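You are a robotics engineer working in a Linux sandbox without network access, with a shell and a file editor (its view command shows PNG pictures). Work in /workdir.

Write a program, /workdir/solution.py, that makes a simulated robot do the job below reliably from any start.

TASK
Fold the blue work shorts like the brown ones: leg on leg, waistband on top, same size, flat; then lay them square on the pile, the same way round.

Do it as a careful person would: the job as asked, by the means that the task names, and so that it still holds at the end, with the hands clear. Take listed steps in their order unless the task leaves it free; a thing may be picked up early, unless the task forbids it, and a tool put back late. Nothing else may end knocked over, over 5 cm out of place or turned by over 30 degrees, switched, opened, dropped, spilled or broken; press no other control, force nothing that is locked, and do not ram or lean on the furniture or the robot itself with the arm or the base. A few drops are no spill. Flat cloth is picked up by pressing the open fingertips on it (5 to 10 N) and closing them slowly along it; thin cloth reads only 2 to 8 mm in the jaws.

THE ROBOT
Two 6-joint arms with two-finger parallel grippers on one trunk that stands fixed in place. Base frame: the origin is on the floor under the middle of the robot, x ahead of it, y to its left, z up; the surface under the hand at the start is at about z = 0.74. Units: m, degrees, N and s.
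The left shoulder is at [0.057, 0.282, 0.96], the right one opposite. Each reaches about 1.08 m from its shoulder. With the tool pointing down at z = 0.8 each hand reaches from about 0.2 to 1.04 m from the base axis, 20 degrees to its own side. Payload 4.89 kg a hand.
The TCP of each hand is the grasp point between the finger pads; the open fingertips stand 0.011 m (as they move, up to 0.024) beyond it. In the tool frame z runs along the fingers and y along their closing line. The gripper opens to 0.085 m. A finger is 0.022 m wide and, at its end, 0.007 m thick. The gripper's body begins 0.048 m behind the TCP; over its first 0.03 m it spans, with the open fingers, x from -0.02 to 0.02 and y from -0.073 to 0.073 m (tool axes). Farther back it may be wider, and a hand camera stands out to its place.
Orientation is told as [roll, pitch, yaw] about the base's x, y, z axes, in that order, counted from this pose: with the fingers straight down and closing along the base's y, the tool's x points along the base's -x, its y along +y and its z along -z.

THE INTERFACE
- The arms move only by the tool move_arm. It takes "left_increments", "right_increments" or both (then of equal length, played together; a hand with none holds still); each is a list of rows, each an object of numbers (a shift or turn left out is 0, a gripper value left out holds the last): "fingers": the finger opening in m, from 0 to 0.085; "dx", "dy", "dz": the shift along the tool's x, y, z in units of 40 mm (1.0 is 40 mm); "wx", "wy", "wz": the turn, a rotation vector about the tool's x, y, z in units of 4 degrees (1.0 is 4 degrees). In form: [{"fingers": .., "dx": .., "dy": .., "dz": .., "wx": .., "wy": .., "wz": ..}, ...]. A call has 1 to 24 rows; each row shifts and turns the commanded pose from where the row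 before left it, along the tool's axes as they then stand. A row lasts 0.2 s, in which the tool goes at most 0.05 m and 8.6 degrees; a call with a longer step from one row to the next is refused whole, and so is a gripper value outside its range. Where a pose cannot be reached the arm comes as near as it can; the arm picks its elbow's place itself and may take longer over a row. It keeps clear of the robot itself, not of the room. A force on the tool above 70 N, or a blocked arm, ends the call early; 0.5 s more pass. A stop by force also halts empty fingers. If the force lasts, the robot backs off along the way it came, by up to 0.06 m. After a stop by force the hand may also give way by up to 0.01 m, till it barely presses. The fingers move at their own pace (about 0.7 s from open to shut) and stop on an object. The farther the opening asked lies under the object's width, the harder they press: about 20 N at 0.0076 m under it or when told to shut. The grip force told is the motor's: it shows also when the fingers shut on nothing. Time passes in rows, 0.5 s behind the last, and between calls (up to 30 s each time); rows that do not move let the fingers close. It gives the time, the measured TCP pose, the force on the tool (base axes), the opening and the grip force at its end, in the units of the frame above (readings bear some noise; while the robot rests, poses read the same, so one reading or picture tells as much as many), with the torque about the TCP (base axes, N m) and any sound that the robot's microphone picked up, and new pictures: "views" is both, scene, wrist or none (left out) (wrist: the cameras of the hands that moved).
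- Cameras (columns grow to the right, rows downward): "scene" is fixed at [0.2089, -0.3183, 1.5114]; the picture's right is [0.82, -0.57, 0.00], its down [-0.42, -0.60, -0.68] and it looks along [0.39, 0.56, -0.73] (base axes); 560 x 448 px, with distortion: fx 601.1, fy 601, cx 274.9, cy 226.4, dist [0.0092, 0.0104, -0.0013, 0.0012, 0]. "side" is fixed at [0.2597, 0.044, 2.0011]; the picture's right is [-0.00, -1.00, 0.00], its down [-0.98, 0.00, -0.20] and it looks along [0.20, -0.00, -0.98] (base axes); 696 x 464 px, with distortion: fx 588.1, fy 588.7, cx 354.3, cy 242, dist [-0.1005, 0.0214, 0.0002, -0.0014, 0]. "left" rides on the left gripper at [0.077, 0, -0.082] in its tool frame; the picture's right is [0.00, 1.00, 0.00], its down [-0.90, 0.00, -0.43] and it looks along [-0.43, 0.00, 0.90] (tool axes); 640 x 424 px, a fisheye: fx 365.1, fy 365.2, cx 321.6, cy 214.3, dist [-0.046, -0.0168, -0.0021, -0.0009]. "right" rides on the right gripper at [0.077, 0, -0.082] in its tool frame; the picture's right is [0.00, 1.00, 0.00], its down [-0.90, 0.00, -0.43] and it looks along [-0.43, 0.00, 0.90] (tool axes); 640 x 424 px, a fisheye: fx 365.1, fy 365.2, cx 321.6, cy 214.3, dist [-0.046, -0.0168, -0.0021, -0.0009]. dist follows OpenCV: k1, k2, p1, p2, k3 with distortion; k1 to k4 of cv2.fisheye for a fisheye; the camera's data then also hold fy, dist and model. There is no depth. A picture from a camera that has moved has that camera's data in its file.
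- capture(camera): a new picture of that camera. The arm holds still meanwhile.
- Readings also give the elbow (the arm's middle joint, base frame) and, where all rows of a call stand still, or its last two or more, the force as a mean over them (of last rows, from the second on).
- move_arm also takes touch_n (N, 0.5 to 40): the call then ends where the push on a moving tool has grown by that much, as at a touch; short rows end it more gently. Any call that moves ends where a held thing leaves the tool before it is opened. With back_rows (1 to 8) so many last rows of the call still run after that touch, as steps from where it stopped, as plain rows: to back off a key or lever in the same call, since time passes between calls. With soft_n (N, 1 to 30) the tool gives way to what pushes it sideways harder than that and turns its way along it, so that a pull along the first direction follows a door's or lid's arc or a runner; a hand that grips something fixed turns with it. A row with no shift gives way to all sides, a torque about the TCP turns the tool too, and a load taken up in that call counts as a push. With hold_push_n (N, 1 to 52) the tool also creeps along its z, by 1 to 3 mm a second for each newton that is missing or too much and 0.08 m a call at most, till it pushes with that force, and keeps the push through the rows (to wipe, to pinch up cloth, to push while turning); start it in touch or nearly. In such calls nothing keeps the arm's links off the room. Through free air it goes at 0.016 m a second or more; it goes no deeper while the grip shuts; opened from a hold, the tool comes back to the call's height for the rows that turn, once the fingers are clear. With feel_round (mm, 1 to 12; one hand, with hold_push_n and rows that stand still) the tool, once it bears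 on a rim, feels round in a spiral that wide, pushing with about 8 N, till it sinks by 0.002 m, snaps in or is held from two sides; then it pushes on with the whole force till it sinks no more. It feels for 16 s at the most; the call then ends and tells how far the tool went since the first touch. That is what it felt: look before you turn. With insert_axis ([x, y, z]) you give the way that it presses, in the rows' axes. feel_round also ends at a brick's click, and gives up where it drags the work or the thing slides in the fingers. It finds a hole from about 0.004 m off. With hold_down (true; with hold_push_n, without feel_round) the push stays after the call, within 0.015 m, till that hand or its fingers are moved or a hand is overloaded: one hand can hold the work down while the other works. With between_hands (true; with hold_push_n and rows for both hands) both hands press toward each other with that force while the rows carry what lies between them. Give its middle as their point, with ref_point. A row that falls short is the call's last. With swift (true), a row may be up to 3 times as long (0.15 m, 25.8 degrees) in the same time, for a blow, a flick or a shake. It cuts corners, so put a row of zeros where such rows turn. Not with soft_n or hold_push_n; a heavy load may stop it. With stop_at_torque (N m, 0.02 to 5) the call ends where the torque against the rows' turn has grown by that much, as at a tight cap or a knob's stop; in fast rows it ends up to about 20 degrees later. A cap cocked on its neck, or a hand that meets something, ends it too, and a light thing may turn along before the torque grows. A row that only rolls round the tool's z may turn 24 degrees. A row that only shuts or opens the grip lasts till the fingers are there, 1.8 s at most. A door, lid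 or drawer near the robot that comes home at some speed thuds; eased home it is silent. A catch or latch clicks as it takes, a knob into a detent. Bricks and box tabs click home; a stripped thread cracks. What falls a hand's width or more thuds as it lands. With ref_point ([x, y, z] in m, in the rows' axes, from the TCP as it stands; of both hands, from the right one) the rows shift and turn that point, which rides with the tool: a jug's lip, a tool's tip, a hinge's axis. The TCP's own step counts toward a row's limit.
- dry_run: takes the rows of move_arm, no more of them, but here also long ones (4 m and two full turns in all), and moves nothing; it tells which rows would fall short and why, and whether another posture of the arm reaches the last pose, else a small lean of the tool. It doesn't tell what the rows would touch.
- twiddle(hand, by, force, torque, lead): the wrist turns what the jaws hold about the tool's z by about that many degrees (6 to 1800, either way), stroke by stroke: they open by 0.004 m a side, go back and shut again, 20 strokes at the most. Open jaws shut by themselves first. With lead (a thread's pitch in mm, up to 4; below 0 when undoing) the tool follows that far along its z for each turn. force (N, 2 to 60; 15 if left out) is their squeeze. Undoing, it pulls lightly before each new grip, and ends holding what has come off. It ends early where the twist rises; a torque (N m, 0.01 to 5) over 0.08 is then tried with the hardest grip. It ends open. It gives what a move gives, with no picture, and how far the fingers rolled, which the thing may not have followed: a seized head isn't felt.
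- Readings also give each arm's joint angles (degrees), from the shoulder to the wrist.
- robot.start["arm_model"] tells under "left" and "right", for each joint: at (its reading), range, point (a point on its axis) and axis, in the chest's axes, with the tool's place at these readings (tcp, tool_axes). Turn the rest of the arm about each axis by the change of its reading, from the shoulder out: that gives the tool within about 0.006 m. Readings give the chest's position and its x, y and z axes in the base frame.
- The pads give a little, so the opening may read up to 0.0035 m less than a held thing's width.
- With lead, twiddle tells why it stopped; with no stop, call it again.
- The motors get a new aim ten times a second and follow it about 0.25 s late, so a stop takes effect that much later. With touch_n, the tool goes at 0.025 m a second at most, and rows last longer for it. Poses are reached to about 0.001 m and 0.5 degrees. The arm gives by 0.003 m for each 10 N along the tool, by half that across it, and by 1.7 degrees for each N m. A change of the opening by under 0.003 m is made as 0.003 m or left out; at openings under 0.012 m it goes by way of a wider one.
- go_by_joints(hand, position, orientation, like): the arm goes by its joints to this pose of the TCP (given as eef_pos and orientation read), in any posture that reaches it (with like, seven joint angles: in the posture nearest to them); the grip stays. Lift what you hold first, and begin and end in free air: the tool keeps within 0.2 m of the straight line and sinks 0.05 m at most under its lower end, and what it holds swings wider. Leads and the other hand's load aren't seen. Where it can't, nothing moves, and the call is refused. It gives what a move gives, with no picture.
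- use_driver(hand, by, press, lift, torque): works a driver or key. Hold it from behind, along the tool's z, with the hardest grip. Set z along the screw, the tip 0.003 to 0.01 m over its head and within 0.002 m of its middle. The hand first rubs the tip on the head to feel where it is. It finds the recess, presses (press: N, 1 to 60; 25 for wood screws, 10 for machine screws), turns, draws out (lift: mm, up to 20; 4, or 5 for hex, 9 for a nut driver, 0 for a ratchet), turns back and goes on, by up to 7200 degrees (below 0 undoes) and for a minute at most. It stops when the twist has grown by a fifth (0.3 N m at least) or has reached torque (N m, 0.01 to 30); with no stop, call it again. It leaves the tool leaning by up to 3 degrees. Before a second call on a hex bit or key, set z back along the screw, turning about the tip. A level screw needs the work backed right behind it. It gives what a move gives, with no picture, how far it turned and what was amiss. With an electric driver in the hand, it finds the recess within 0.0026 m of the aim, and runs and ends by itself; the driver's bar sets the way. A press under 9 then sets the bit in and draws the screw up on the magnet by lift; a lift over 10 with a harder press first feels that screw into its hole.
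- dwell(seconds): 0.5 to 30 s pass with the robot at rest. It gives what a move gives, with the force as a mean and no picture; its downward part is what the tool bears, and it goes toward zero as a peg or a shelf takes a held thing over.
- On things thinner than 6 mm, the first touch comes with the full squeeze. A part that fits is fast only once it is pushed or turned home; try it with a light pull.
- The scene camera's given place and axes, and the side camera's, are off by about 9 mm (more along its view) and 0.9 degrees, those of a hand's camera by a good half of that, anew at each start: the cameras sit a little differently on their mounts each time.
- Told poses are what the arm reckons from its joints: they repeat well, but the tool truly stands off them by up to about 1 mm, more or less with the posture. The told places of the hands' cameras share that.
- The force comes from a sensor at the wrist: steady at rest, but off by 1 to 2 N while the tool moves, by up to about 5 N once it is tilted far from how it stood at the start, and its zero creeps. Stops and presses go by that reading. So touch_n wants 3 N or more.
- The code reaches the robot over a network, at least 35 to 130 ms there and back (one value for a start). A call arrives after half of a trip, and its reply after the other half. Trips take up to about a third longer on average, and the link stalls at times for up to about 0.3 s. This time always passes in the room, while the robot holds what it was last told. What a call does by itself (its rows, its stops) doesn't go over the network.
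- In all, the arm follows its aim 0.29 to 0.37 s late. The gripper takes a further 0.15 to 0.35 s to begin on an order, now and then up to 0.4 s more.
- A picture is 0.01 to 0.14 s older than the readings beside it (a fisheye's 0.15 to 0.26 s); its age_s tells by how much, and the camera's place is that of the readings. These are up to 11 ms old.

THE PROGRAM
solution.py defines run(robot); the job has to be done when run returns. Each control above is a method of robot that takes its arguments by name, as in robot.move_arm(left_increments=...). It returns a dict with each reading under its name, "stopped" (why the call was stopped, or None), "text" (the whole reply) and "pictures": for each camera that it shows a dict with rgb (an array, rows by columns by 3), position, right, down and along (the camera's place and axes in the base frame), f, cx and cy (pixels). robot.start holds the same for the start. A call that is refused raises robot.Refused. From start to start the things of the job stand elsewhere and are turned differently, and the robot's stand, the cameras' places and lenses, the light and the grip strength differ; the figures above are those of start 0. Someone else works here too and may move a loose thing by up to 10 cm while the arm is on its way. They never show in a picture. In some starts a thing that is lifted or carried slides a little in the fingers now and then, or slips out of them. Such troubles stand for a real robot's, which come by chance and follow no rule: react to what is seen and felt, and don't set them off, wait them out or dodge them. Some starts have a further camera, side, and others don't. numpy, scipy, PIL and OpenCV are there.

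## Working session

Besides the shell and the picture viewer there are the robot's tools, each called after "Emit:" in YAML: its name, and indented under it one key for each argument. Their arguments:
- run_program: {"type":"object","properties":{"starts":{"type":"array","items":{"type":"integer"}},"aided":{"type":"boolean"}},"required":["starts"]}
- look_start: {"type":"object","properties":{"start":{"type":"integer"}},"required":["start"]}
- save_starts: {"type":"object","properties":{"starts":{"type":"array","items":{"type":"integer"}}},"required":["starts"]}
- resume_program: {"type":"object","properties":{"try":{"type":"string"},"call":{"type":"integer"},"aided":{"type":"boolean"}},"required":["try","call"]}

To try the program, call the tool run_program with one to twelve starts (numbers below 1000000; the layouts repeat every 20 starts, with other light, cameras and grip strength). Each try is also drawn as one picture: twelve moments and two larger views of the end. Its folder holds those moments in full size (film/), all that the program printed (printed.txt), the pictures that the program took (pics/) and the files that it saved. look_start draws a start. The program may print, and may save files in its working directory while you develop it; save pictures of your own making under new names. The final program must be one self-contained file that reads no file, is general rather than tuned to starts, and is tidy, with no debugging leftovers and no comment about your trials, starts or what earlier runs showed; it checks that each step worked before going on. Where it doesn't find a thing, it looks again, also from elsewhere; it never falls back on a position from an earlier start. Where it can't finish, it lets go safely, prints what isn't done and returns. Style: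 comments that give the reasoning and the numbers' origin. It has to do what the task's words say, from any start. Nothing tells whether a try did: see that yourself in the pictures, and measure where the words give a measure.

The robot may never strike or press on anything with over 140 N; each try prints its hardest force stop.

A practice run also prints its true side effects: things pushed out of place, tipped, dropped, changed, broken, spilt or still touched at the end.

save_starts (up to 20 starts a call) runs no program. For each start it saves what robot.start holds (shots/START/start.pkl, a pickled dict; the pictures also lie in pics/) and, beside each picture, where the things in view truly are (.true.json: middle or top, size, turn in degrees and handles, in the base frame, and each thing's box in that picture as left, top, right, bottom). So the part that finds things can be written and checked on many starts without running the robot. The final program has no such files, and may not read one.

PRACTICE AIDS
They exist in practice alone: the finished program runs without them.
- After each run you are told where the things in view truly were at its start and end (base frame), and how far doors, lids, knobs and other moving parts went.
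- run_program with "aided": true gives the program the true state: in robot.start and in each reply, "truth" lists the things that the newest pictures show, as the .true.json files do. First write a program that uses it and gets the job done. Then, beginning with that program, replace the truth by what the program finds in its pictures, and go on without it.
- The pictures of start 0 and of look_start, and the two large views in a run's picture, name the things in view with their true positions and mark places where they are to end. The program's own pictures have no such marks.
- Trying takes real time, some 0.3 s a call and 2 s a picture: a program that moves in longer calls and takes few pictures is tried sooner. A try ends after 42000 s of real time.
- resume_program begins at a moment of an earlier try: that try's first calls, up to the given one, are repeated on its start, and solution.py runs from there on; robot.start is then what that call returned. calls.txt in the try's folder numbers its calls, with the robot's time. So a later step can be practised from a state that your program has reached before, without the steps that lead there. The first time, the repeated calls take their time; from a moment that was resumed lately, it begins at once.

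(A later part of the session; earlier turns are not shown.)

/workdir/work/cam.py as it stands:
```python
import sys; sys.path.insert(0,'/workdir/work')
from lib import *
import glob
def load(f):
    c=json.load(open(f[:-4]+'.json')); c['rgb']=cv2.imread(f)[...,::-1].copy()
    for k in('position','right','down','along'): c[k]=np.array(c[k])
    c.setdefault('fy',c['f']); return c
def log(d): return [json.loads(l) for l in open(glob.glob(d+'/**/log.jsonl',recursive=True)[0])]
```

```bash
cd /workdir; sed -n 335,540p work/prog.py
```

```text
    def gap(self, hand):
        return self.now[hand + "_finger_gap"]

    def holds(self, hand):
        """Pinched cloth reads from 2 mm for one ply to 12 mm for both legs."""
        return 0.6 * PLY < self.gap(hand) < 0.02

    def send(self, rows, **options):
        self.now = self.robot.move_arm(**{h + "_increments": r for h, r in rows.items()}, **options)
        note("call", arms=self, options=options, rows=len(next(iter(rows.values()))))  #DBG

    @staticmethod
    def row(shift, twist=(0, 0, 0), fingers=None):
        """A row from a shift in m and a turn in degrees, both in the tool's axes."""
        values = [*np.divide(shift, 0.04), *np.divide(twist, 4.0)]
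        row = dict(zip(("dx", "dy", "dz", "wx", "wy", "wz"), map(float, values)))
        return row if fingers is None else {**row, "fingers": float(fingers)}

    def follow(self, paths, fingers=None, step=0.045, twist=8.0, **options):
        """Takes each hand through its poses, in step with the other. True if they arrived."""
        last = {hand: self.pose(hand) for hand in paths}
        rows = {hand: [] for hand in paths}
        for goals in zip(*paths.values()):
            legs = {h: (p - last[h][0], Rotation.from_matrix([last[h][1], axes]))
                    for h, (p, axes) in zip(paths, goals)}
            count = max(math.ceil(max(np.linalg.norm(shift) / step,
                                      math.degrees((ends[0].inv() * ends[1]).magnitude()) / twist, 1))
                        for shift, ends in legs.values())
            for hand, (shift, ends) in legs.items():
                steps = Slerp([0, count], ends)(range(count + 1))
                for i in range(count):
                    back = steps[i].inv()
                    spin = (back * steps[i + 1]).as_rotvec(degrees=True)
                    rows[hand].append(self.row(back.apply(shift / count), spin, fingers))
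            last = dict(zip(paths, goals))
        total = len(rows[hand])
        for part in np.array_split(range(total), math.ceil(total / 24)):
            self.send({hand: [rows[hand][i] for i in part] for hand in rows}, **options)
            if self.now["stopped"]:
                return False
        # A call that runs out of room ends early without a stop, so compare with the goal.
        return all(np.linalg.norm(self.pose(hand)[0] - last[hand][0]) < 0.012 for hand in paths)

    def go(self, goals, **options):
        """A straight move that has to arrive; it is taken up again once after an early end."""
        for _ in range(2):
            if self.follow({hand: [goal] for hand, goal in goals.items()}, **options):
                return
        raise Trouble("a hand did not get where it was sent")

    def shift(self, hands, by, **options):
        self.go({hand: (self.pose(hand)[0] + by, self.pose(hand)[1]) for hand in hands}, **options)

    def pinch(self, grips, opening, force, least, slide=(0, 0, 0)):
        """Presses the open fingertips on the cloth and shuts them along it, while the tool slides.

        grips gives each hand's toe and axes; each has to end with at least so thick a hold.
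        """
        self.go({h: toe_at(p + 0.003 * UP, axes, opening) for h, (p, axes) in grips.items()},
                fingers=opening, step=0.03)
        widths = np.linspace(opening, 0.004, round(opening / 0.008) + 1)
        rows = {}
        for hand, (_, axes) in grips.items():
            rows[hand] = [{}] * 5  # a second for the push to build up
            for before, width in zip(widths, widths[1:]):
                # The fingers grow longer as they shut; the push control takes up the rest.
                back = 0.7 * (finger_reach(width) - finger_reach(before))
                shift = axes.T @ slide / (len(widths) - 1) - [0, 0, back]
                rows[hand].append(self.row(shift, fingers=width))
            rows[hand].append({"fingers": 0.0})
        self.send(rows, hold_push_n=force)
        if self.now["stopped"] or any(self.gap(hand) > 0.016 for hand in HANDS):
            self.send({hand: [{"fingers": 0.0}] * 3 for hand in HANDS}, hold_push_n=force / 2)
        self.trail = [[self.pose(hand) for hand in HANDS]]
        note("pinched", arms=self, table=[self.toe(h)[2] for h in HANDS], shots=1)  #DBG
        if not all(self.holds(hand) and self.gap(hand) > least for hand in HANDS):
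            raise Mishap("the fingers did not catch every layer")

    def carry(self, paths, **options):
        """Follows the paths with the cloth in both hands, and notes the way for put_back."""
        arrived = self.follow(paths, **options)
        ways = list(zip(*(paths[hand] for hand in HANDS)))
        left, right = (self.pose(hand)[0] for hand in HANDS)
        away = [np.linalg.norm(a[0] - left) + np.linalg.norm(b[0] - right) for a, b in ways]
        self.trail += ways if arrived else ways[:int(np.argmin(away))]
        if not all(self.holds(hand) for hand in HANDS):
            raise Mishap("the shorts slipped out of a hand")
        if not arrived:
            raise Mishap("the arms were stopped on the way")

    def put_back(self):
        """Takes what is still held back the way it came, and lets go of it there."""
        if not self.trail:
            return
        for _ in range(2):  # a call ends early where the other hand loses its hold too
            ways = [[(tcp + LEG * UP, axes) for tcp, axes in way] for way in zip(*self.trail[::-1])]
            if self.follow(dict(zip(HANDS, ways)), step=0.03):
                break
            self.trail = self.trail[:1]
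        self.release()

    def release(self, opening=0.05):
        """Opens, rising by as much as a leaning hand's lower finger sinks, and lifts clear."""
        self.trail, paths = [], {}
        for hand in HANDS:
            tcp, axes = self.pose(hand)
            paths[hand] = [(tcp + UP * abs(axes[2, 1]) * opening / 2, axes)] * 4
        self.follow(paths, fingers=opening)
        self.follow({hand: [withdrawn(*path[0])] for hand, path in paths.items()}, step=0.02)


# ---------------------------------------------------------------- the job

class Job:
    # The left camera's long side lies across the table. The right hand looks with the spin
    # that it has for the second fold, and always from the same height, so that its errors
    # cancel between shorts and pile.
    VIEW = {"left": attitude(ahead=-4), "right": attitude(left=12, spin=-90)}
    REST = (np.array([0.45, 0.33, 1.05]), DOWN)  # the left hand, out of the right one's way
    ASIDE = (np.array([0.48, -0.38, 1.1]), DOWN)  # the right hand, out of the left one's view

    def __init__(self, robot):
        self.arms, self.cameras, self.table = Arms(robot), {}, TABLE
        self.flat = self.pile = None  # the outlines of the open shorts and of the pile
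        self.stage = "find the shorts and the pile"

    # -- looking

    def look(self, hand, centre, spread):
        """Two pictures from 0.48 m up, each of a strip 0.34 m wide, to either side of a centre."""
        self.arms.go({"right": self.ASIDE} if hand == "left" else {"left": self.REST})
        axes = self.VIEW[hand]
        across = np.array([1.0, 0, 0]) if hand == "left" else np.array([0, 1.0, 0])
        camera = axes @ [0.077, 0, -0.082] + (across * 0.07 if hand == "left" else 0)
        spots = [np.append(centre, TABLE + 0.48) + across * s * spread - camera for s in (-1, 1)]
        pictures = []
        for spot in sorted(spots, key=lambda p: np.linalg.norm(p - self.arms.pose(hand)[0])):
            # The rows of rest let the fingers open and make up for the picture's age.
            self.arms.follow({hand: [(spot, axes)] * 3}, fingers=OPEN, views="wrist")
            pictures.append(self.arms.now["pictures"][hand])
        if hand not in self.cameras:
            self.cameras[hand] = Camera(pictures[0])
        return pictures

    def find(self, hand, centre, spread, height, pick, what):
        """The patch that pick takes; looks again over it if it is cut off, else round about."""
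        others = [np.add(centre, step) for step in ((0.1, 0), (-0.08, 0), (0, 0.15), (0, -0.15))]
        for _ in range(6):
            pictures = self.look(hand, centre, spread)
            tint, light = self.cameras[hand].top_view(pictures, self.table + height)
            mask = pick(tint, light)
            if mask is not None and not cut_off(mask, tint):
                return mask
            if mask is None and not others:
                break
            centre = others.pop(0) if mask is None else GRID[mask].mean(0)
            spread = min(spread + 0.03, 0.16)
        raise Trouble("could not see " + what)

    def find_blue(self, hand, centre, spread, height):
        return self.find(hand, centre, spread, height,
                         lambda tint, _: next(iter(patches(tint > TINT)), None), "the blue shorts")

    def see_flat(self, near):
        """The open shorts; the gap between the legs tells the hem from the waistband."""
        mask = self.find_blue("left", near.centre, 0.16, LEG)
        shorts = Outline(mask).facing(lambda o, u, v: (u < -0.3 * o.length) & (abs(v) < 0.02))
        note("flat", arms=self.arms, shorts=shorts)  #DBG
        if self.flat and shorts.area < 0.85 * self.flat.area:
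            raise Trouble("the shorts no longer lie open")
        return shorts

    def see_half(self, near):
        mask = self.find_blue("right", near.centre, 0.08, 2 * LEG)
        half = Outline.like(mask, self.flat.own[self.flat.own[:, 1] < 0], near.yaw)
        note("half", arms=self.arms, half=half, shots=2)  #DBG
        half.check_size(self.flat.length, self.flat.width / 2, "leg on leg they measure")
        return half

    def see_packet(self, near, height=0.0):
        mask = self.find_blue("right", near.centre, 0.08, height + PACKET)
        packet = Outline.like(mask, self.pile.own, near.yaw)
        note("done" if height else "packet", arms=self.arms, packet=packet, pile=self.pile, shots=2)  #DBG
        packet.check_size(self.pile.length + 0.01, self.pile.width, "folded they measure")
        return packet

    def see_pile(self, near, spread=0.08):
        """The pile's top, a third of the open shorts in area; its empty corner is right of the waistband."""
        def pick(tint, light):
            found = [m for m in patches(tint < -TINT) if m.sum() * CELL ** 2 < self.flat.area / 2]
            if not found:
                return None
            brown = min(found, key=lambda m: (cut_off(m, tint), np.linalg.norm(GRID[m].mean(0) - near.centre)))
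            # The sides of the pile and the rim of the lower pair are in shade.
            return next(iter(patches(brown & (light > 0.8 * np.nanmedian(light[brown])))), brown)

        mask = self.find("right", near.centre, spread, PILE_HEIGHT, pick, "the pile")
        return Outline(mask).facing(lambda o, u, v: (u > o.length / 2 - 0.05) & (v < 0.08 - o.width / 2))

    def edge_error(self, hand, shorts, u):
        """By how much the left edge lies farther out than thought, in the hand's last picture.

        The cameras' errors and the raised waistband explain up to 2.5 cm of unlike outline.
        """
        tint, _ = self.cameras[hand].top_view([self.arms.now["pictures"][hand]], self.table + LEG)
        edge = shorts.point(u, shorts.sides(u)[1], 0)[:2]
```

```bash
cd /workdir; cat work/fake.py; cat work/press.py; cat work/chk3.py; cat work/tops.py; cat work/s10.py
```

```text
"""kinematic stand-in: catches bugs and clearance problems"""
import sys, pickle, json, math, copy, importlib.util, os, time
import numpy as np, cv2
from scipy.spatial.transform import Rotation as Rot
DOWN=np.diag([-1.,1.,-1.]); H=('left','right')
def half(u): return float(np.interp(u,[0,0.17,0.19,0.25,0.3,0.35,0.4,0.445,0.48],[0.317,0.30,0.287,0.279,0.266,0.246,0.222,0.198,0.198]))
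US=np.linspace(0,0.48,40)
def Rz(d): a=math.radians(d); return np.array([[math.cos(a),-math.sin(a)],[math.sin(a),math.cos(a)]])
def packet(): # centred
    L=0.278
    pts=[(L/2,0.1585)]+[(L/2-(0.48-u),0.1585-half(u)) for u in np.linspace(0.48,0.40,5)]+[(0.063,-0.1585),(-L/2,0.1585-0.29),(-L/2,0.1585)]
    return np.array(pts)
class Refused(Exception): pass
class Fake:
    Refused=Refused
    def __init__(s,k,M):
        s.M=M; s.start=pickle.load(open(f'/workdir/shots/{k}/start.pkl','rb')); s.k=k
        T={}
        import glob
        for f in glob.glob(f'/workdir/shots/{k}/pics/*.true.json'):
            for t in json.load(open(f))['things']:
                if 'brown' in t['name'] and t['centre'][2]<0.76: continue
                T[t['name']]=t
        b=T['blue work shorts']; s.x0=b['own_corners'][0][0]; s.yc=b['neck'][1]
        lay=pickle.load(open('/workdir/work/lay.pkl','rb'))
        s.pile=(*(lay[k][2] or [0.45,-0.38]),lay[k][3] or 0.)
        s.pose={h:[np.array(s.start[h+'_eef_pos'],float),Rot.from_euler('xyz',s.start[h+'_orientation'],degrees=True).as_matrix()@DOWN] for h in H}
        s.gap={h:0.085 for h in H}; s.hold={h:False for h in H}; s.t=0; s.state=0; s.n=0; s.minroom=[]; s.place=None
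        c=s.start['pictures']['left']; s.cam={k:c[k] for k in('f','fy','cx','cy','dist','model')}
        v,u=np.mgrid[:424,:640]; x=(u-c['cx'])/c['f']; y=(v-c['cy'])/c['fy']; r=np.hypot(x,y)+1e-9
        th=np.linspace(0,1.3,500); rr=th*np.polyval([*c['dist'][::-1],1],th**2); t=np.interp(r,rr,th)
        s.rays=np.dstack([np.sin(t)*x/r,np.sin(t)*y/r,np.cos(t)]); s.fing=c['rgb'][300:350].copy()
    def polys(s):
        px,py,yaw=s.pile[-3:]
        out=[(packet()@Rz(yaw).T+[px,py],0.772,(150,120,80))]
        right=[(s.x0+u,s.yc-half(u)) for u in US]
        if s.state==0: P=right+[(s.x0+u,s.yc+half(u)) for u in US[::-1]]+[(s.x0,s.yc+.035),(s.x0+.19,s.yc+.012),(s.x0+.19,s.yc-.012),(s.x0,s.yc-.035)]
        elif s.state==1: P=np.array([(u,-half(u)) for u in US]+[(.48,-.008),(.19,-.008),(0,-.035)])+[s.x0,s.yc]
        else: P=packet()@Rz(s.place[1]).T+s.place[0]
        out.append((np.array(P),0.744 if s.state<2 else s.place[2],(60,85,130)))
        return sorted(out,key=lambda o:o[1])
    def picture(s,h):
        p,R=s.pose[h]; pos=p+R@[0.077,0,-0.082]; a=math.asin(0.43)
        right=R@[0,1,0]; down=R@[-math.cos(a),0,-math.sin(a)]; along=R@[-math.sin(a),0,math.cos(a)]
        d=s.rays@np.array([right,down,along]); rgb=np.full((424,640,3),(205,198,190),np.uint8)
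        for P,z,col in s.polys():
            q=pos[:2]+d[...,:2]*((z-pos[2])/np.minimum(d[...,2],-1e-3))[...,None]
            m=np.zeros((2000,2000),np.uint8); cv2.fillPoly(m,[np.round((P+[0,1])*1000).astype(np.int32)],1)
            i=np.clip(np.round((q+[0,1])*1000),0,1999).astype(int); rgb[m[i[...,1],i[...,0]]>0]=col
        rgb[300:350]=s.fing
        return dict(s.cam,rgb=rgb,position=pos,right=right,down=down,along=along)
    def reply(s,pics=()):
        r=dict(time_s=s.t,stopped=None,text='',pictures={h:s.picture(h) for h in pics})
        for h in H:
            r[h+'_eef_pos']=s.pose[h][0].tolist(); r[h+'_orientation']=Rot.from_matrix(s.pose[h][1]@DOWN).as_euler('xyz',degrees=True).tolist()
            r[h+'_finger_gap']=s.gap[h]; r[h+'_contact_force']=[0,0,0]; r[h+'_finger_force']=0; r[h+'_wrist_torque']=[0,0,0]
        return r
    def capture(s,camera):
        s.n+=1
        if camera not in H: raise Refused()
        return s.reply([camera])
    def move_arm(s,views=None,hold_push_n=None,**k):
        s.n+=1; rows={h:k[h+'_increments'] for h in H if h+'_increments' in k}; n={len(r) for r in rows.values()}
        assert len(n)==1; n=n.pop(); assert 1<=n<=24,n
        path={h:[] for h in H}; was=dict(s.hold)
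        for i in range(n):
            for h in rows:
                r=rows[h][i]; d=np.array([r.get(a,0) for a in('dx','dy','dz')])*.04; w=np.array([r.get(a,0) for a in('wx','wy','wz')])*4
                assert np.linalg.norm(d)<=.05 and np.linalg.norm(w)<=8.6,(d,w)
                p,R=s.pose[h]; s.pose[h]=[p+R@d,R@Rot.from_rotvec(w,degrees=True).as_matrix()]
                if 'fingers' in r:
                    assert 0<=r['fingers']<=.085
                    if r['fingers']>0.015:
                        if s.hold[h] and h=='right':
                            if s.state==0:
                                s.state=1
                            else:
                                s.state=2; toe=sum(s.pose[g][0]+s.M.toe_offset(s.pose[g][1]) for g in H)/2; e=s.pose['left'][0]-s.pose['right'][0]
                                yaw=math.degrees(math.atan2(-e[0],e[1])); s.place=(toe[:2]+Rz(yaw)@[0.108,-.008],yaw,toe[2]-.004)
                        s.hold[h]=False
                    elif hold_push_n and r['fingers']==0: s.hold[h]=True
                    s.gap[h]=0.008 if s.hold[h] else r['fingers']
            for h in H: path[h].append(tuple(s.pose[h]))
        if hold_push_n:
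            for h in rows: s.pose[h][0]=s.pose[h][0]+[0,0,0.742-(s.pose[h][0]+s.M.toe_offset(s.pose[h][1]))[2]]
        room=s.M.room([path])[0]; s.minroom.append((round(float(room),3),s.n))
        zmin=min((p+s.M.toe_offset(R,s.gap[h]))[2] for h in H for p,R in path[h]); zmax=max(p[2] for h in rows for p,R in path[h])
        if zmin<0.737 or zmax>1.17: print('   z',s.n,round(zmin,3),round(zmax,3))
        s.t+=n*.2+.6
        return s.reply(list(rows) if views else ())
if __name__=='__main__':
    spec=importlib.util.spec_from_file_location('sol','/workdir/solution.py')
    os.makedirs('/tmp/fake',exist_ok=True); os.chdir('/tmp/fake')
    for k in map(int,sys.argv[1:]):
        M=importlib.util.module_from_spec(spec); spec.loader.exec_module(M); M.LOG=f'log{k}.jsonl'
        if os.path.exists(M.LOG): os.remove(M.LOG)
        f=Fake(k,M); t=time.time(); M.run(f)
        print(k,'calls',f.n,'sim',round(f.t),'cpu',round(time.time()-t),'room',sorted(f.minroom)[:4],'pile',np.round(f.pile[-3:],3),'end',f.place and (np.round(f.place[0],3),round(f.place[1],1)))
def run(robot):
    arms=Arms(robot); L=0.27; c=Frame(Frame((0.489,-0.42),-6).point(0.002,0,0)[:2],-6)
    def state(tag):
        ax=attitude(-6,-25)
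        arms.follow({'right':[(np.array([0.70,-0.475,0.88]),ax),(np.array([0.665,-0.47,0.83]),ax)]+[(np.array([0.665,-0.47,0.83]),ax)]*2},fingers=OPEN)
        r=robot.capture(camera='right'); 
        for t in (r.get('truth') or []):
            if 'blue' in t['name']: print(tag,t['centre'],t['top_z'],t['corners'],t['own_corners'][2:]); return t
    axes=attitude(-6,-10)
    for v in (0.115,0.045,-0.025,-0.095):
        arms.follow({'right':[toe_at(c.point(-L/2+0.022,v,z),axes,0.03) for z in (0.85,0.785)]},fingers=0.03)
        arms.send({'right':[{}]*6},hold_push_n=25); print(v,arms.toe('right'),arms.now['right_contact_force'])
        arms.shift(['right'],0.06*UP)
    t=state('roll'); u,v=c.locate(np.array(t['own_corners'][2])); axes=attitude(-6)
    # slanted press: down and outward
    for du in (-0.012,-0.05):
        arms.follow({'right':[toe_at(c.point(u+du,v+w,z),axes) for w,z in ((0.03,0.84),(0.03,0.84),(0.03,0.84),(0.03,0.79),(0.008,0.785))]},fingers=0.0,step=0.02)
        arms.send({'right':[{}]*8},hold_push_n=25); print(arms.toe('right'),arms.now['right_contact_force'])
        arms.shift(['right'],0.06*UP)
    t=state('slant')
    arms.follow({'right':[toe_at(c.point(u-0.015,v+w,z),axes) for w,z in ((0.02,0.84),(0.02,0.84),(0.02,0.84),(0.02,0.785))]},fingers=0.0,step=0.02)
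    arms.send({'right':[{}]*8},hold_push_n=45); print(arms.toe('right'),arms.now['right_contact_force'])
    arms.shift(['right'],0.06*UP)
    t=state('hard')
    # spread: shut fingers press, then open along the cloth
    arms.follow({'right':[toe_at(c.point(u-0.02,v+w,z),axes) for w,z in ((0.025,0.84),(0.025,0.84),(0.025,0.84),(0.025,0.785))]},fingers=0.0,step=0.02)
    arms.send({'right':[{}]*5+[arms.row([0,-0.004,0],fingers=0.008*i) for i in range(1,6)]+[{}]*3},hold_push_n=4); print(arms.toe('right'),arms.now['right_contact_force'])
    arms.shift(['right'],0.06*UP)
    t=state('spread')
import sys,importlib.util; sys.path.insert(0,'/workdir/work')
from cam import *; from pick import pics_at
spec=importlib.util.spec_from_file_location('sol','/workdir/solution.py'); M=importlib.util.module_from_spec(spec); spec.loader.exec_module(M)
M.note=lambda *a,**k:None
for d in sys.argv[1:]:
    s=d[5:]
    class R: start={}
    job=M.Job(R)
    def use(hand,fs):
        pics=[load(f) for f in fs]
        if hand not in job.cameras: job.cameras[hand]=M.Camera(pics[0])
        job.look=lambda *a:pics; return pics
    use('left',sorted(glob.glob(d+'/pics/*_left.png'))[1:3]); job.flat=job.see_flat(M.Frame((.5,0),0))
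    use('right',sorted(glob.glob(d+'/pics/*_right.png'))[1:3]); P=job.pile=job.see_pile(M.Frame((.48,-.46),0))
    pics=use('right',sorted(glob.glob(d+'/pics/*_right.png'))[-2:]); o=job.see_packet(P,0.032)
    def edges(o):
        q=P.locate(o.points); ang=lambda x,y:math.degrees(math.atan(np.polyfit(x,y,1)[0]))
        us=np.linspace(-.1,.11,20); left=ang(us,[q[abs(q[:,0]-u)<.004,1].max() for u in us])
        vs=np.linspace(-.1,.12,20); near=-ang(vs,[q[abs(q[:,1]-v)<.004,0].min() for v in vs])
        vs=np.linspace(-.02,.13,20); far=-ang(vs,[q[abs(q[:,1]-v)<.004,0].max() for v in vs])
        a=(cv2.minAreaRect(q.astype(np.float32))[2]+45)%90-45
        return f"left {left:.1f} near {near:.1f} far {far:.1f} rect {a:.1f}"
    tint,light=job.cameras['right'].top_view(pics,0.772)
    white=np.nanmedian(light[abs(tint)<0.08]); brown=cv2.morphologyEx(((tint<-M.TINT)&(light<0.8*white)).astype(np.uint8),cv2.MORPH_OPEN,M.disc(0.004))
    n,lab=cv2.connectedComponents(brown|cv2.dilate(o.mask.astype(np.uint8),M.disc(0.006))); both=lab==lab[o.mask][0]
    dist=cv2.distanceTransform((~o.mask).astype(np.uint8),cv2.DIST_L2,5)*M.CELL
    tint0,light0=job.cameras['right'].top_view([load(f) for f in sorted(glob.glob(d+'/pics/*_right.png'))[1:3]],0.772)
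    print(s,f"fit {o.yaw-P.yaw:.1f}",edges(o),'| pile',edges(P),f"bare {dist[both].max():.3f} brown/white {np.nanmedian(light0[P.mask])/np.nanmedian(light0[abs(tint0)<0.08]):.2f} tint {np.nanmedian(tint0[P.mask]):.2f} {np.nanmedian(tint[o.mask]):.2f}")
"""top views (from the last pair of right-hand pictures before a tag) with the true pile outline"""
import sys,json,glob,os; sys.path.insert(0,'/workdir/work')
from cam import *
def pile_rect(t):
    a=math.radians(t['yaw']+90); R=np.array([[math.cos(a),-math.sin(a)],[math.sin(a),math.cos(a)]])
    return np.array([[.139,.1585],[.139,-.1585],[-.139,-.1585],[-.139,.1585]])@R.T+t['centre'][:2]
def top(pics,z,c,half=0.22,res=0.001):
    n=np.arange(round(2*half/res))*res; xs=c[0]+half-n; ys=c[1]+half-n
    X,Y=np.meshgrid(xs,ys,indexing='ij'); out=np.zeros(X.shape+(3,),np.uint8); best=np.full(X.shape,9.)
    for p in pics:
        u,v=project(p,np.dstack([X,Y,np.full_like(X,z)])); off=np.hypot(X-p['position'][0],Y-p['position'][1])
        use=(v>1)&(v<(255 if p['model']=='fisheye' else 1000))&(u>0)&(off<best)
        im=cv2.remap(p['rgb'],u.astype(np.float32),v.astype(np.float32),cv2.INTER_LINEAR); out[use]=im[use]; best[use]=off[use]
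    return out,lambda P:np.round(np.c_[c[1]+half-P[:,1],c[0]+half-P[:,0]]/res).astype(np.int32)
if __name__=='__main__':
    out,which=sys.argv[1:3]; ims=[]
    for d in sys.argv[3:]:
        L=log(d); fs=sorted(glob.glob(d+'/pics/*_right.png'))
        br=[t for l in L for t in l.get('brown',[]) if t['centre'][2]>0.76]
        if not br: continue
        if which=='end': pics=[load(f) for f in fs[-2:]]; z=0.785; c=br[-1]['centre']
        elif which=='pile': pics=[load(f) for f in fs[1:3]]; z=0.772; c=br[0]['centre']
        im,f=top(pics,z,c); im=np.ascontiguousarray(im[...,::-1]); cv2.polylines(im,[f(pile_rect(br[-1]))],True,(0,0,255),1)
        cv2.putText(im,d.split('/')[-1],(4,14),0,0.5,(0,0,255),1); ims.append(im)
    while len(ims)%4: ims.append(0*ims[0])
    cv2.imwrite(out,np.vstack([np.hstack(ims[i:i+4]) for i in range(0,len(ims),4)]))
import sys,json,glob,numpy as np
np.set_printoptions(precision=3,suppress=True,linewidth=250)
for d in sys.argv[1:]:
    L=[json.loads(l) for l in open(glob.glob(d+'/**/log.jsonl',recursive=True)[0])]
    s=d[5:]+' '; g=lambda l:f"{l['left']['gap']*1000:.1f}/{l['right']['gap']*1000:.1f}"
    def cs(l):
        if not l.get('blue'): return ''
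        oc=np.array(l['blue']['own_corners']); return f"h{np.round((oc[1]-oc[0])*1000).astype(int)} w{np.round((oc[2]-oc[3])*1000).astype(int)}".replace('  ',' ')
    for l in L:
        t=l['tag']
        if t in('pinched','lifted'): s+=f" {t[:3]} {g(l)}"
        if t=='arc': s+=f" arc {g(l)} "
        if t=='swept': s+=' sw '+cs(l)
        if t=='skew': s+=f" sk {l['why']:.3f}"
        if t in('mishap','trouble'): s+=f" !!{t} {l['why']}"
        if l['stop']: s+=' STOP '+l['stop'][:60]
        for k in('half','packet'):
            if k in l: o=l[k]; s+=f" [{t} {o['L']:.3f}x{o['W']:.3f} {o['yaw']-(l['pile']['yaw'] if t=='done' else 0):.1f} {cs(l)} top {(l['blue'] or {}).get('top_z')}]"+('\n     ' if t!='done' else '')
        if t=='done':
            p=l['pile']; a=np.radians(p['yaw']); R=np.array([[np.cos(a),-np.sin(a)],[np.sin(a),np.cos(a)]]); s+=f" off {np.round((np.array(l['packet']['c'])-p['c'])@R*1000)}"
            b=[t for m in L for t in m.get('brown',[]) if t['centre'][2]>.76]
            if b: s+=f" pile err {np.round((np.array(p['c'])-b[-1]['centre'][:2])@R*1000)} {p['yaw']-b[-1]['yaw']-90:.1f} true off {np.round((np.array(l['blue']['centre'][:2])-b[-1]['centre'][:2])@R*1000)}"
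    print(s)
```

```bash
cd /workdir; python3 work/tops.py work/t.png end runs/010_*; python3 work/s10.py runs/010_*; ls runs/010_start103 runs/010_start103/film; cat runs/010_start103/printed.txt
```

```text
010_start100  pin 3.9/5.1 arc 3.9/4.3  sw h[11 16 26] w[-3 12 17] [half 0.487x0.314 -0.2 h[11 6 17] w[-3 10 16] top 0.766]
      sk 0.018 pin 7.4/8.2 lif 7.0/7.4 [packet 0.279x0.312 3.0 h[-37  2 -1] w[ 2 16 22] top 0.778]
      pin 9.0/9.7 lif 7.4/9.0 [done 0.278x0.308 4.5 h[-28 -4  8] w[-1 14 19] top 0.811] off [-1.  0.] pile err [-0. 11.] 0.0 true off [-14.  23.]
010_start101  pin 3.6/9.2 arc 3.6/9.2  sw h[ 6 15 31] w[-12 12 25] [half 0.480x0.315 -1.8 h[ 8 -10  0] w[-8 -3 15] top 0.767]
      sk 0.018 pin 8.4/9.6 lif 6.8/8.8 [packet 0.279x0.321 6.2 h[-33 -19  5] w[ 1 3 25] top 0.777]
      pin 8.4/7.6 lif 8.0/7.6 [done 0.273x0.317 4.0 h[-14 -15  3] w[ 0 2 25] top 0.81] off [-1. -1.] pile err [3. 1.] -1.0 true off [-15.  27.]
010_start102  pin 4.9/7.9 arc 4.9/7.9  sw h[10 16 30] w[-10 35 27] [half 0.487x0.315 -1.0 h[ 9 -6 0] w[-6 1 10] top 0.766]
      sk 0.012 pin 10.8/8.5 lif 10.1/7.2 [packet 0.284x0.311 4.8 h[-58 13 -3] w[ 2 2 19] top 0.776]
      pin 8.8/7.9 lif 8.5/7.6 [done 0.281x0.310 1.8 h[-20 18  0] w[ 2 4 21] top 0.809] off [ 1. -4.] pile err [-1.  5.] -0.8 true off [-11.  22.]
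010_start103  pin 4.4/8.3 arc 4.4/8.0  sw h[ 2 14 30] w[-10 -8 15] [half 0.472x0.310 -0.2 h[ 4 0 17] w[-10 -9 15] top 0.765]
      sk 0.028 pin 7.1/8.8 lif 6.8/8.3 [packet 0.268x0.314 5.8 h[-24 -5 -2] w[ 4 -7 20] top 0.782]
      pin 8.3/7.7 lif 7.7/7.7 [done 0.269x0.317 3.8 h[-17 -2 -2] w[ 2 -8 18] top 0.809] off [ 2. -3.] pile err [-3.  4.] -0.2 true off [-8. 23.]
010_start109  pin 4.3/6.5 arc 3.6/5.0  sw h[13 19 29] w[-3 14 16] [half 0.476x0.308 2.8 h[15 3 15] w[-3 14 16] top 0.766]
      sk 0.030 pin 8.3/10.8 lif 7.6/10.1 [packet 0.269x0.304 2.8 h[-32 -2 -1] w[ 5 16 17] top 0.777]
      pin 8.3/8.3 lif 7.6/7.6 [done 0.266x0.300 2.2 h[-18  0  6] w[ 3 15 15] top 0.81] off [ 3. -3.] pile err [-1.  5.] -0.2 true off [-10.  20.]
010_start110  pin 5.6/3.2 arc 5.6/3.2  sw h[ 3 24 29] w[-12 17 26] [half 0.481x0.314 -0.8 h[ 3 15 19] w[-9 10 20] top 0.769]
      sk 0.016 pin 9.5/10.4 lif 7.1/8.8 [packet 0.266x0.318 3.0 h[-33 20 -1] w[ 6 11 22] top 0.774]
      pin 12.1/10.4 lif 10.4/9.2 [done 0.268x0.315 2.8 h[-2 16 5] w[-6 7 31] top 0.809] off [13.  0.] pile err [2. 0.] -0.5 true off [ 5. 25.]
010_start111  pin 4.1/5.9 arc 4.1/4.8  sw h[ 7 6 29] w[-11 15 24] [half 0.472x0.312 -1.8 h[ 7 -8 14] w[-9 9 23] top 0.771]
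      sk 0.024 pin 9.2/8.1 lif 8.9/7.8 [packet 0.265x0.317 5.2 h[-19 -12 -6] w[-4 5 24] top 0.784]
      pin 9.2/7.8 lif 9.2/7.8 [done 0.267x0.317 3.0 h[-22 -9 -4] w[-2 6 23] top 0.813] off [ 3. -1.] pile err [-1.  1.] -0.2 true off [-9. 26.]
010_start112  pin 4.8/5.6 arc 4.8/4.4  sw h[ 5 38 30] w[-6 16 19] [half 0.483x0.318 -1.2 h[ 5 17 17] w[-5 15 18] top 0.767]
      sk 0.010 pin 10.8/7.2 lif 10.4/7.2 [packet 0.279x0.312 1.0 h[-38 12 -1] w[ 0 20 22] top 0.778]
      pin 10.4/8.0 lif 9.6/7.6 [done 0.277x0.307 1.8 h[-29 -2 14] w[-6 20 20] top 0.812] off [ 2. -2.] pile err [-5. -3.] -0.5 true off [-12.  21.]
010_start113  pin 3.6/6.0 arc 3.6/4.3  sw h[17 14 29] w[-9 -4 22] [half 0.486x0.320 -1.0 h[15 -7 18] w[-8 -7 21] top 0.768]
      sk 0.005 pin 8.0/8.4 lif 8.0/8.0 [packet 0.288x0.312 2.0 h[-50 29 -1] w[ 4 -4 28] top 0.782]
      pin 8.0/7.6 lif 8.0/7.1 [done 0.284x0.312 2.8 h[-43 29  2] w[ -2 -13 25] top 0.81] off [-1. -5.] pile err [-4.  3.] 0.0 true off [-17.  15.]
010_start114  pin 4.4/7.7 arc 4.4/7.7  sw h[ 6 -3 16] w[-16  4 28] [half 0.487x0.315 -1.5 h[ 6 -4 15] w[-14 -3 25] top 0.772]
      sk 0.017 pin 10.0/9.5 lif 9.5/8.0 [packet 0.284x0.307 3.8 h[-22 15 -7] w[-3 2 30] top 0.784]
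      pin 11.6/10.9 lif 11.2/10.0 [done 0.280x0.309 2.0 h[-18  0 -18] w[ -2 -10 31] top 0.809] off [1. 1.] pile err [-0. 15.] -1.0 true off [-17.  21.]
010_start117  pin 5.9/7.9 arc 4.0/7.6  sw h[ 5 2 26] w[ -7 -11 20] [half 0.485x0.321 -1.2 h[ 6 -10 13] w[ -6 -12 18] top 0.765]
      sk 0.000 pin 8.8/7.6 lif 8.5/7.2 [packet 0.282x0.307 3.0 h[-29 -14 -2] w[ 3 -10 26] top 0.779]
      pin 8.8/8.5 lif 7.9/7.9 [done 0.286x0.300 1.2 h[-31  4 -2] w[-15 -19 23] top 0.816] off [-5.  2.] pile err [-2. 14.] 0.0 true off [-21.  22.]
010_start118  pin 4.4/5.3 arc 4.8/4.8  sw h[ 6 57 17] w[-10 44 32] [half 0.491x0.316 -1.5 h[12 0 14] w[-5 13 25] top 0.774]
      sk 0.019 pin 9.9/12.1 lif 9.7/9.2 [packet 0.286x0.325 3.8 h[-27  5 -6] w[ 3 16 27] top 0.776]
      pin 10.8/9.9 lif 10.3/8.8 [done 0.283x0.325 1.8 h[-21  8  2] w[ 0 10 27] top 0.807] off [-1. -4.] pile err [-2.  2.] -0.2 true off [-16.  22.]
runs/010_start103:
calls.txt
film
film.png
log.jsonl
pics
printed.txt
solution.py

runs/010_start103/film:
00_0s.png
01_21s.png
02_39s.png
03_48s.png
04_64s.png
05_72s.png
06_85s.png
07_94s.png
08_106s.png
09_125s.png
10_137s.png
11_149s.png
Done: 0.269 x 0.317 m on a pile of 0.259 x 0.300 m.
```

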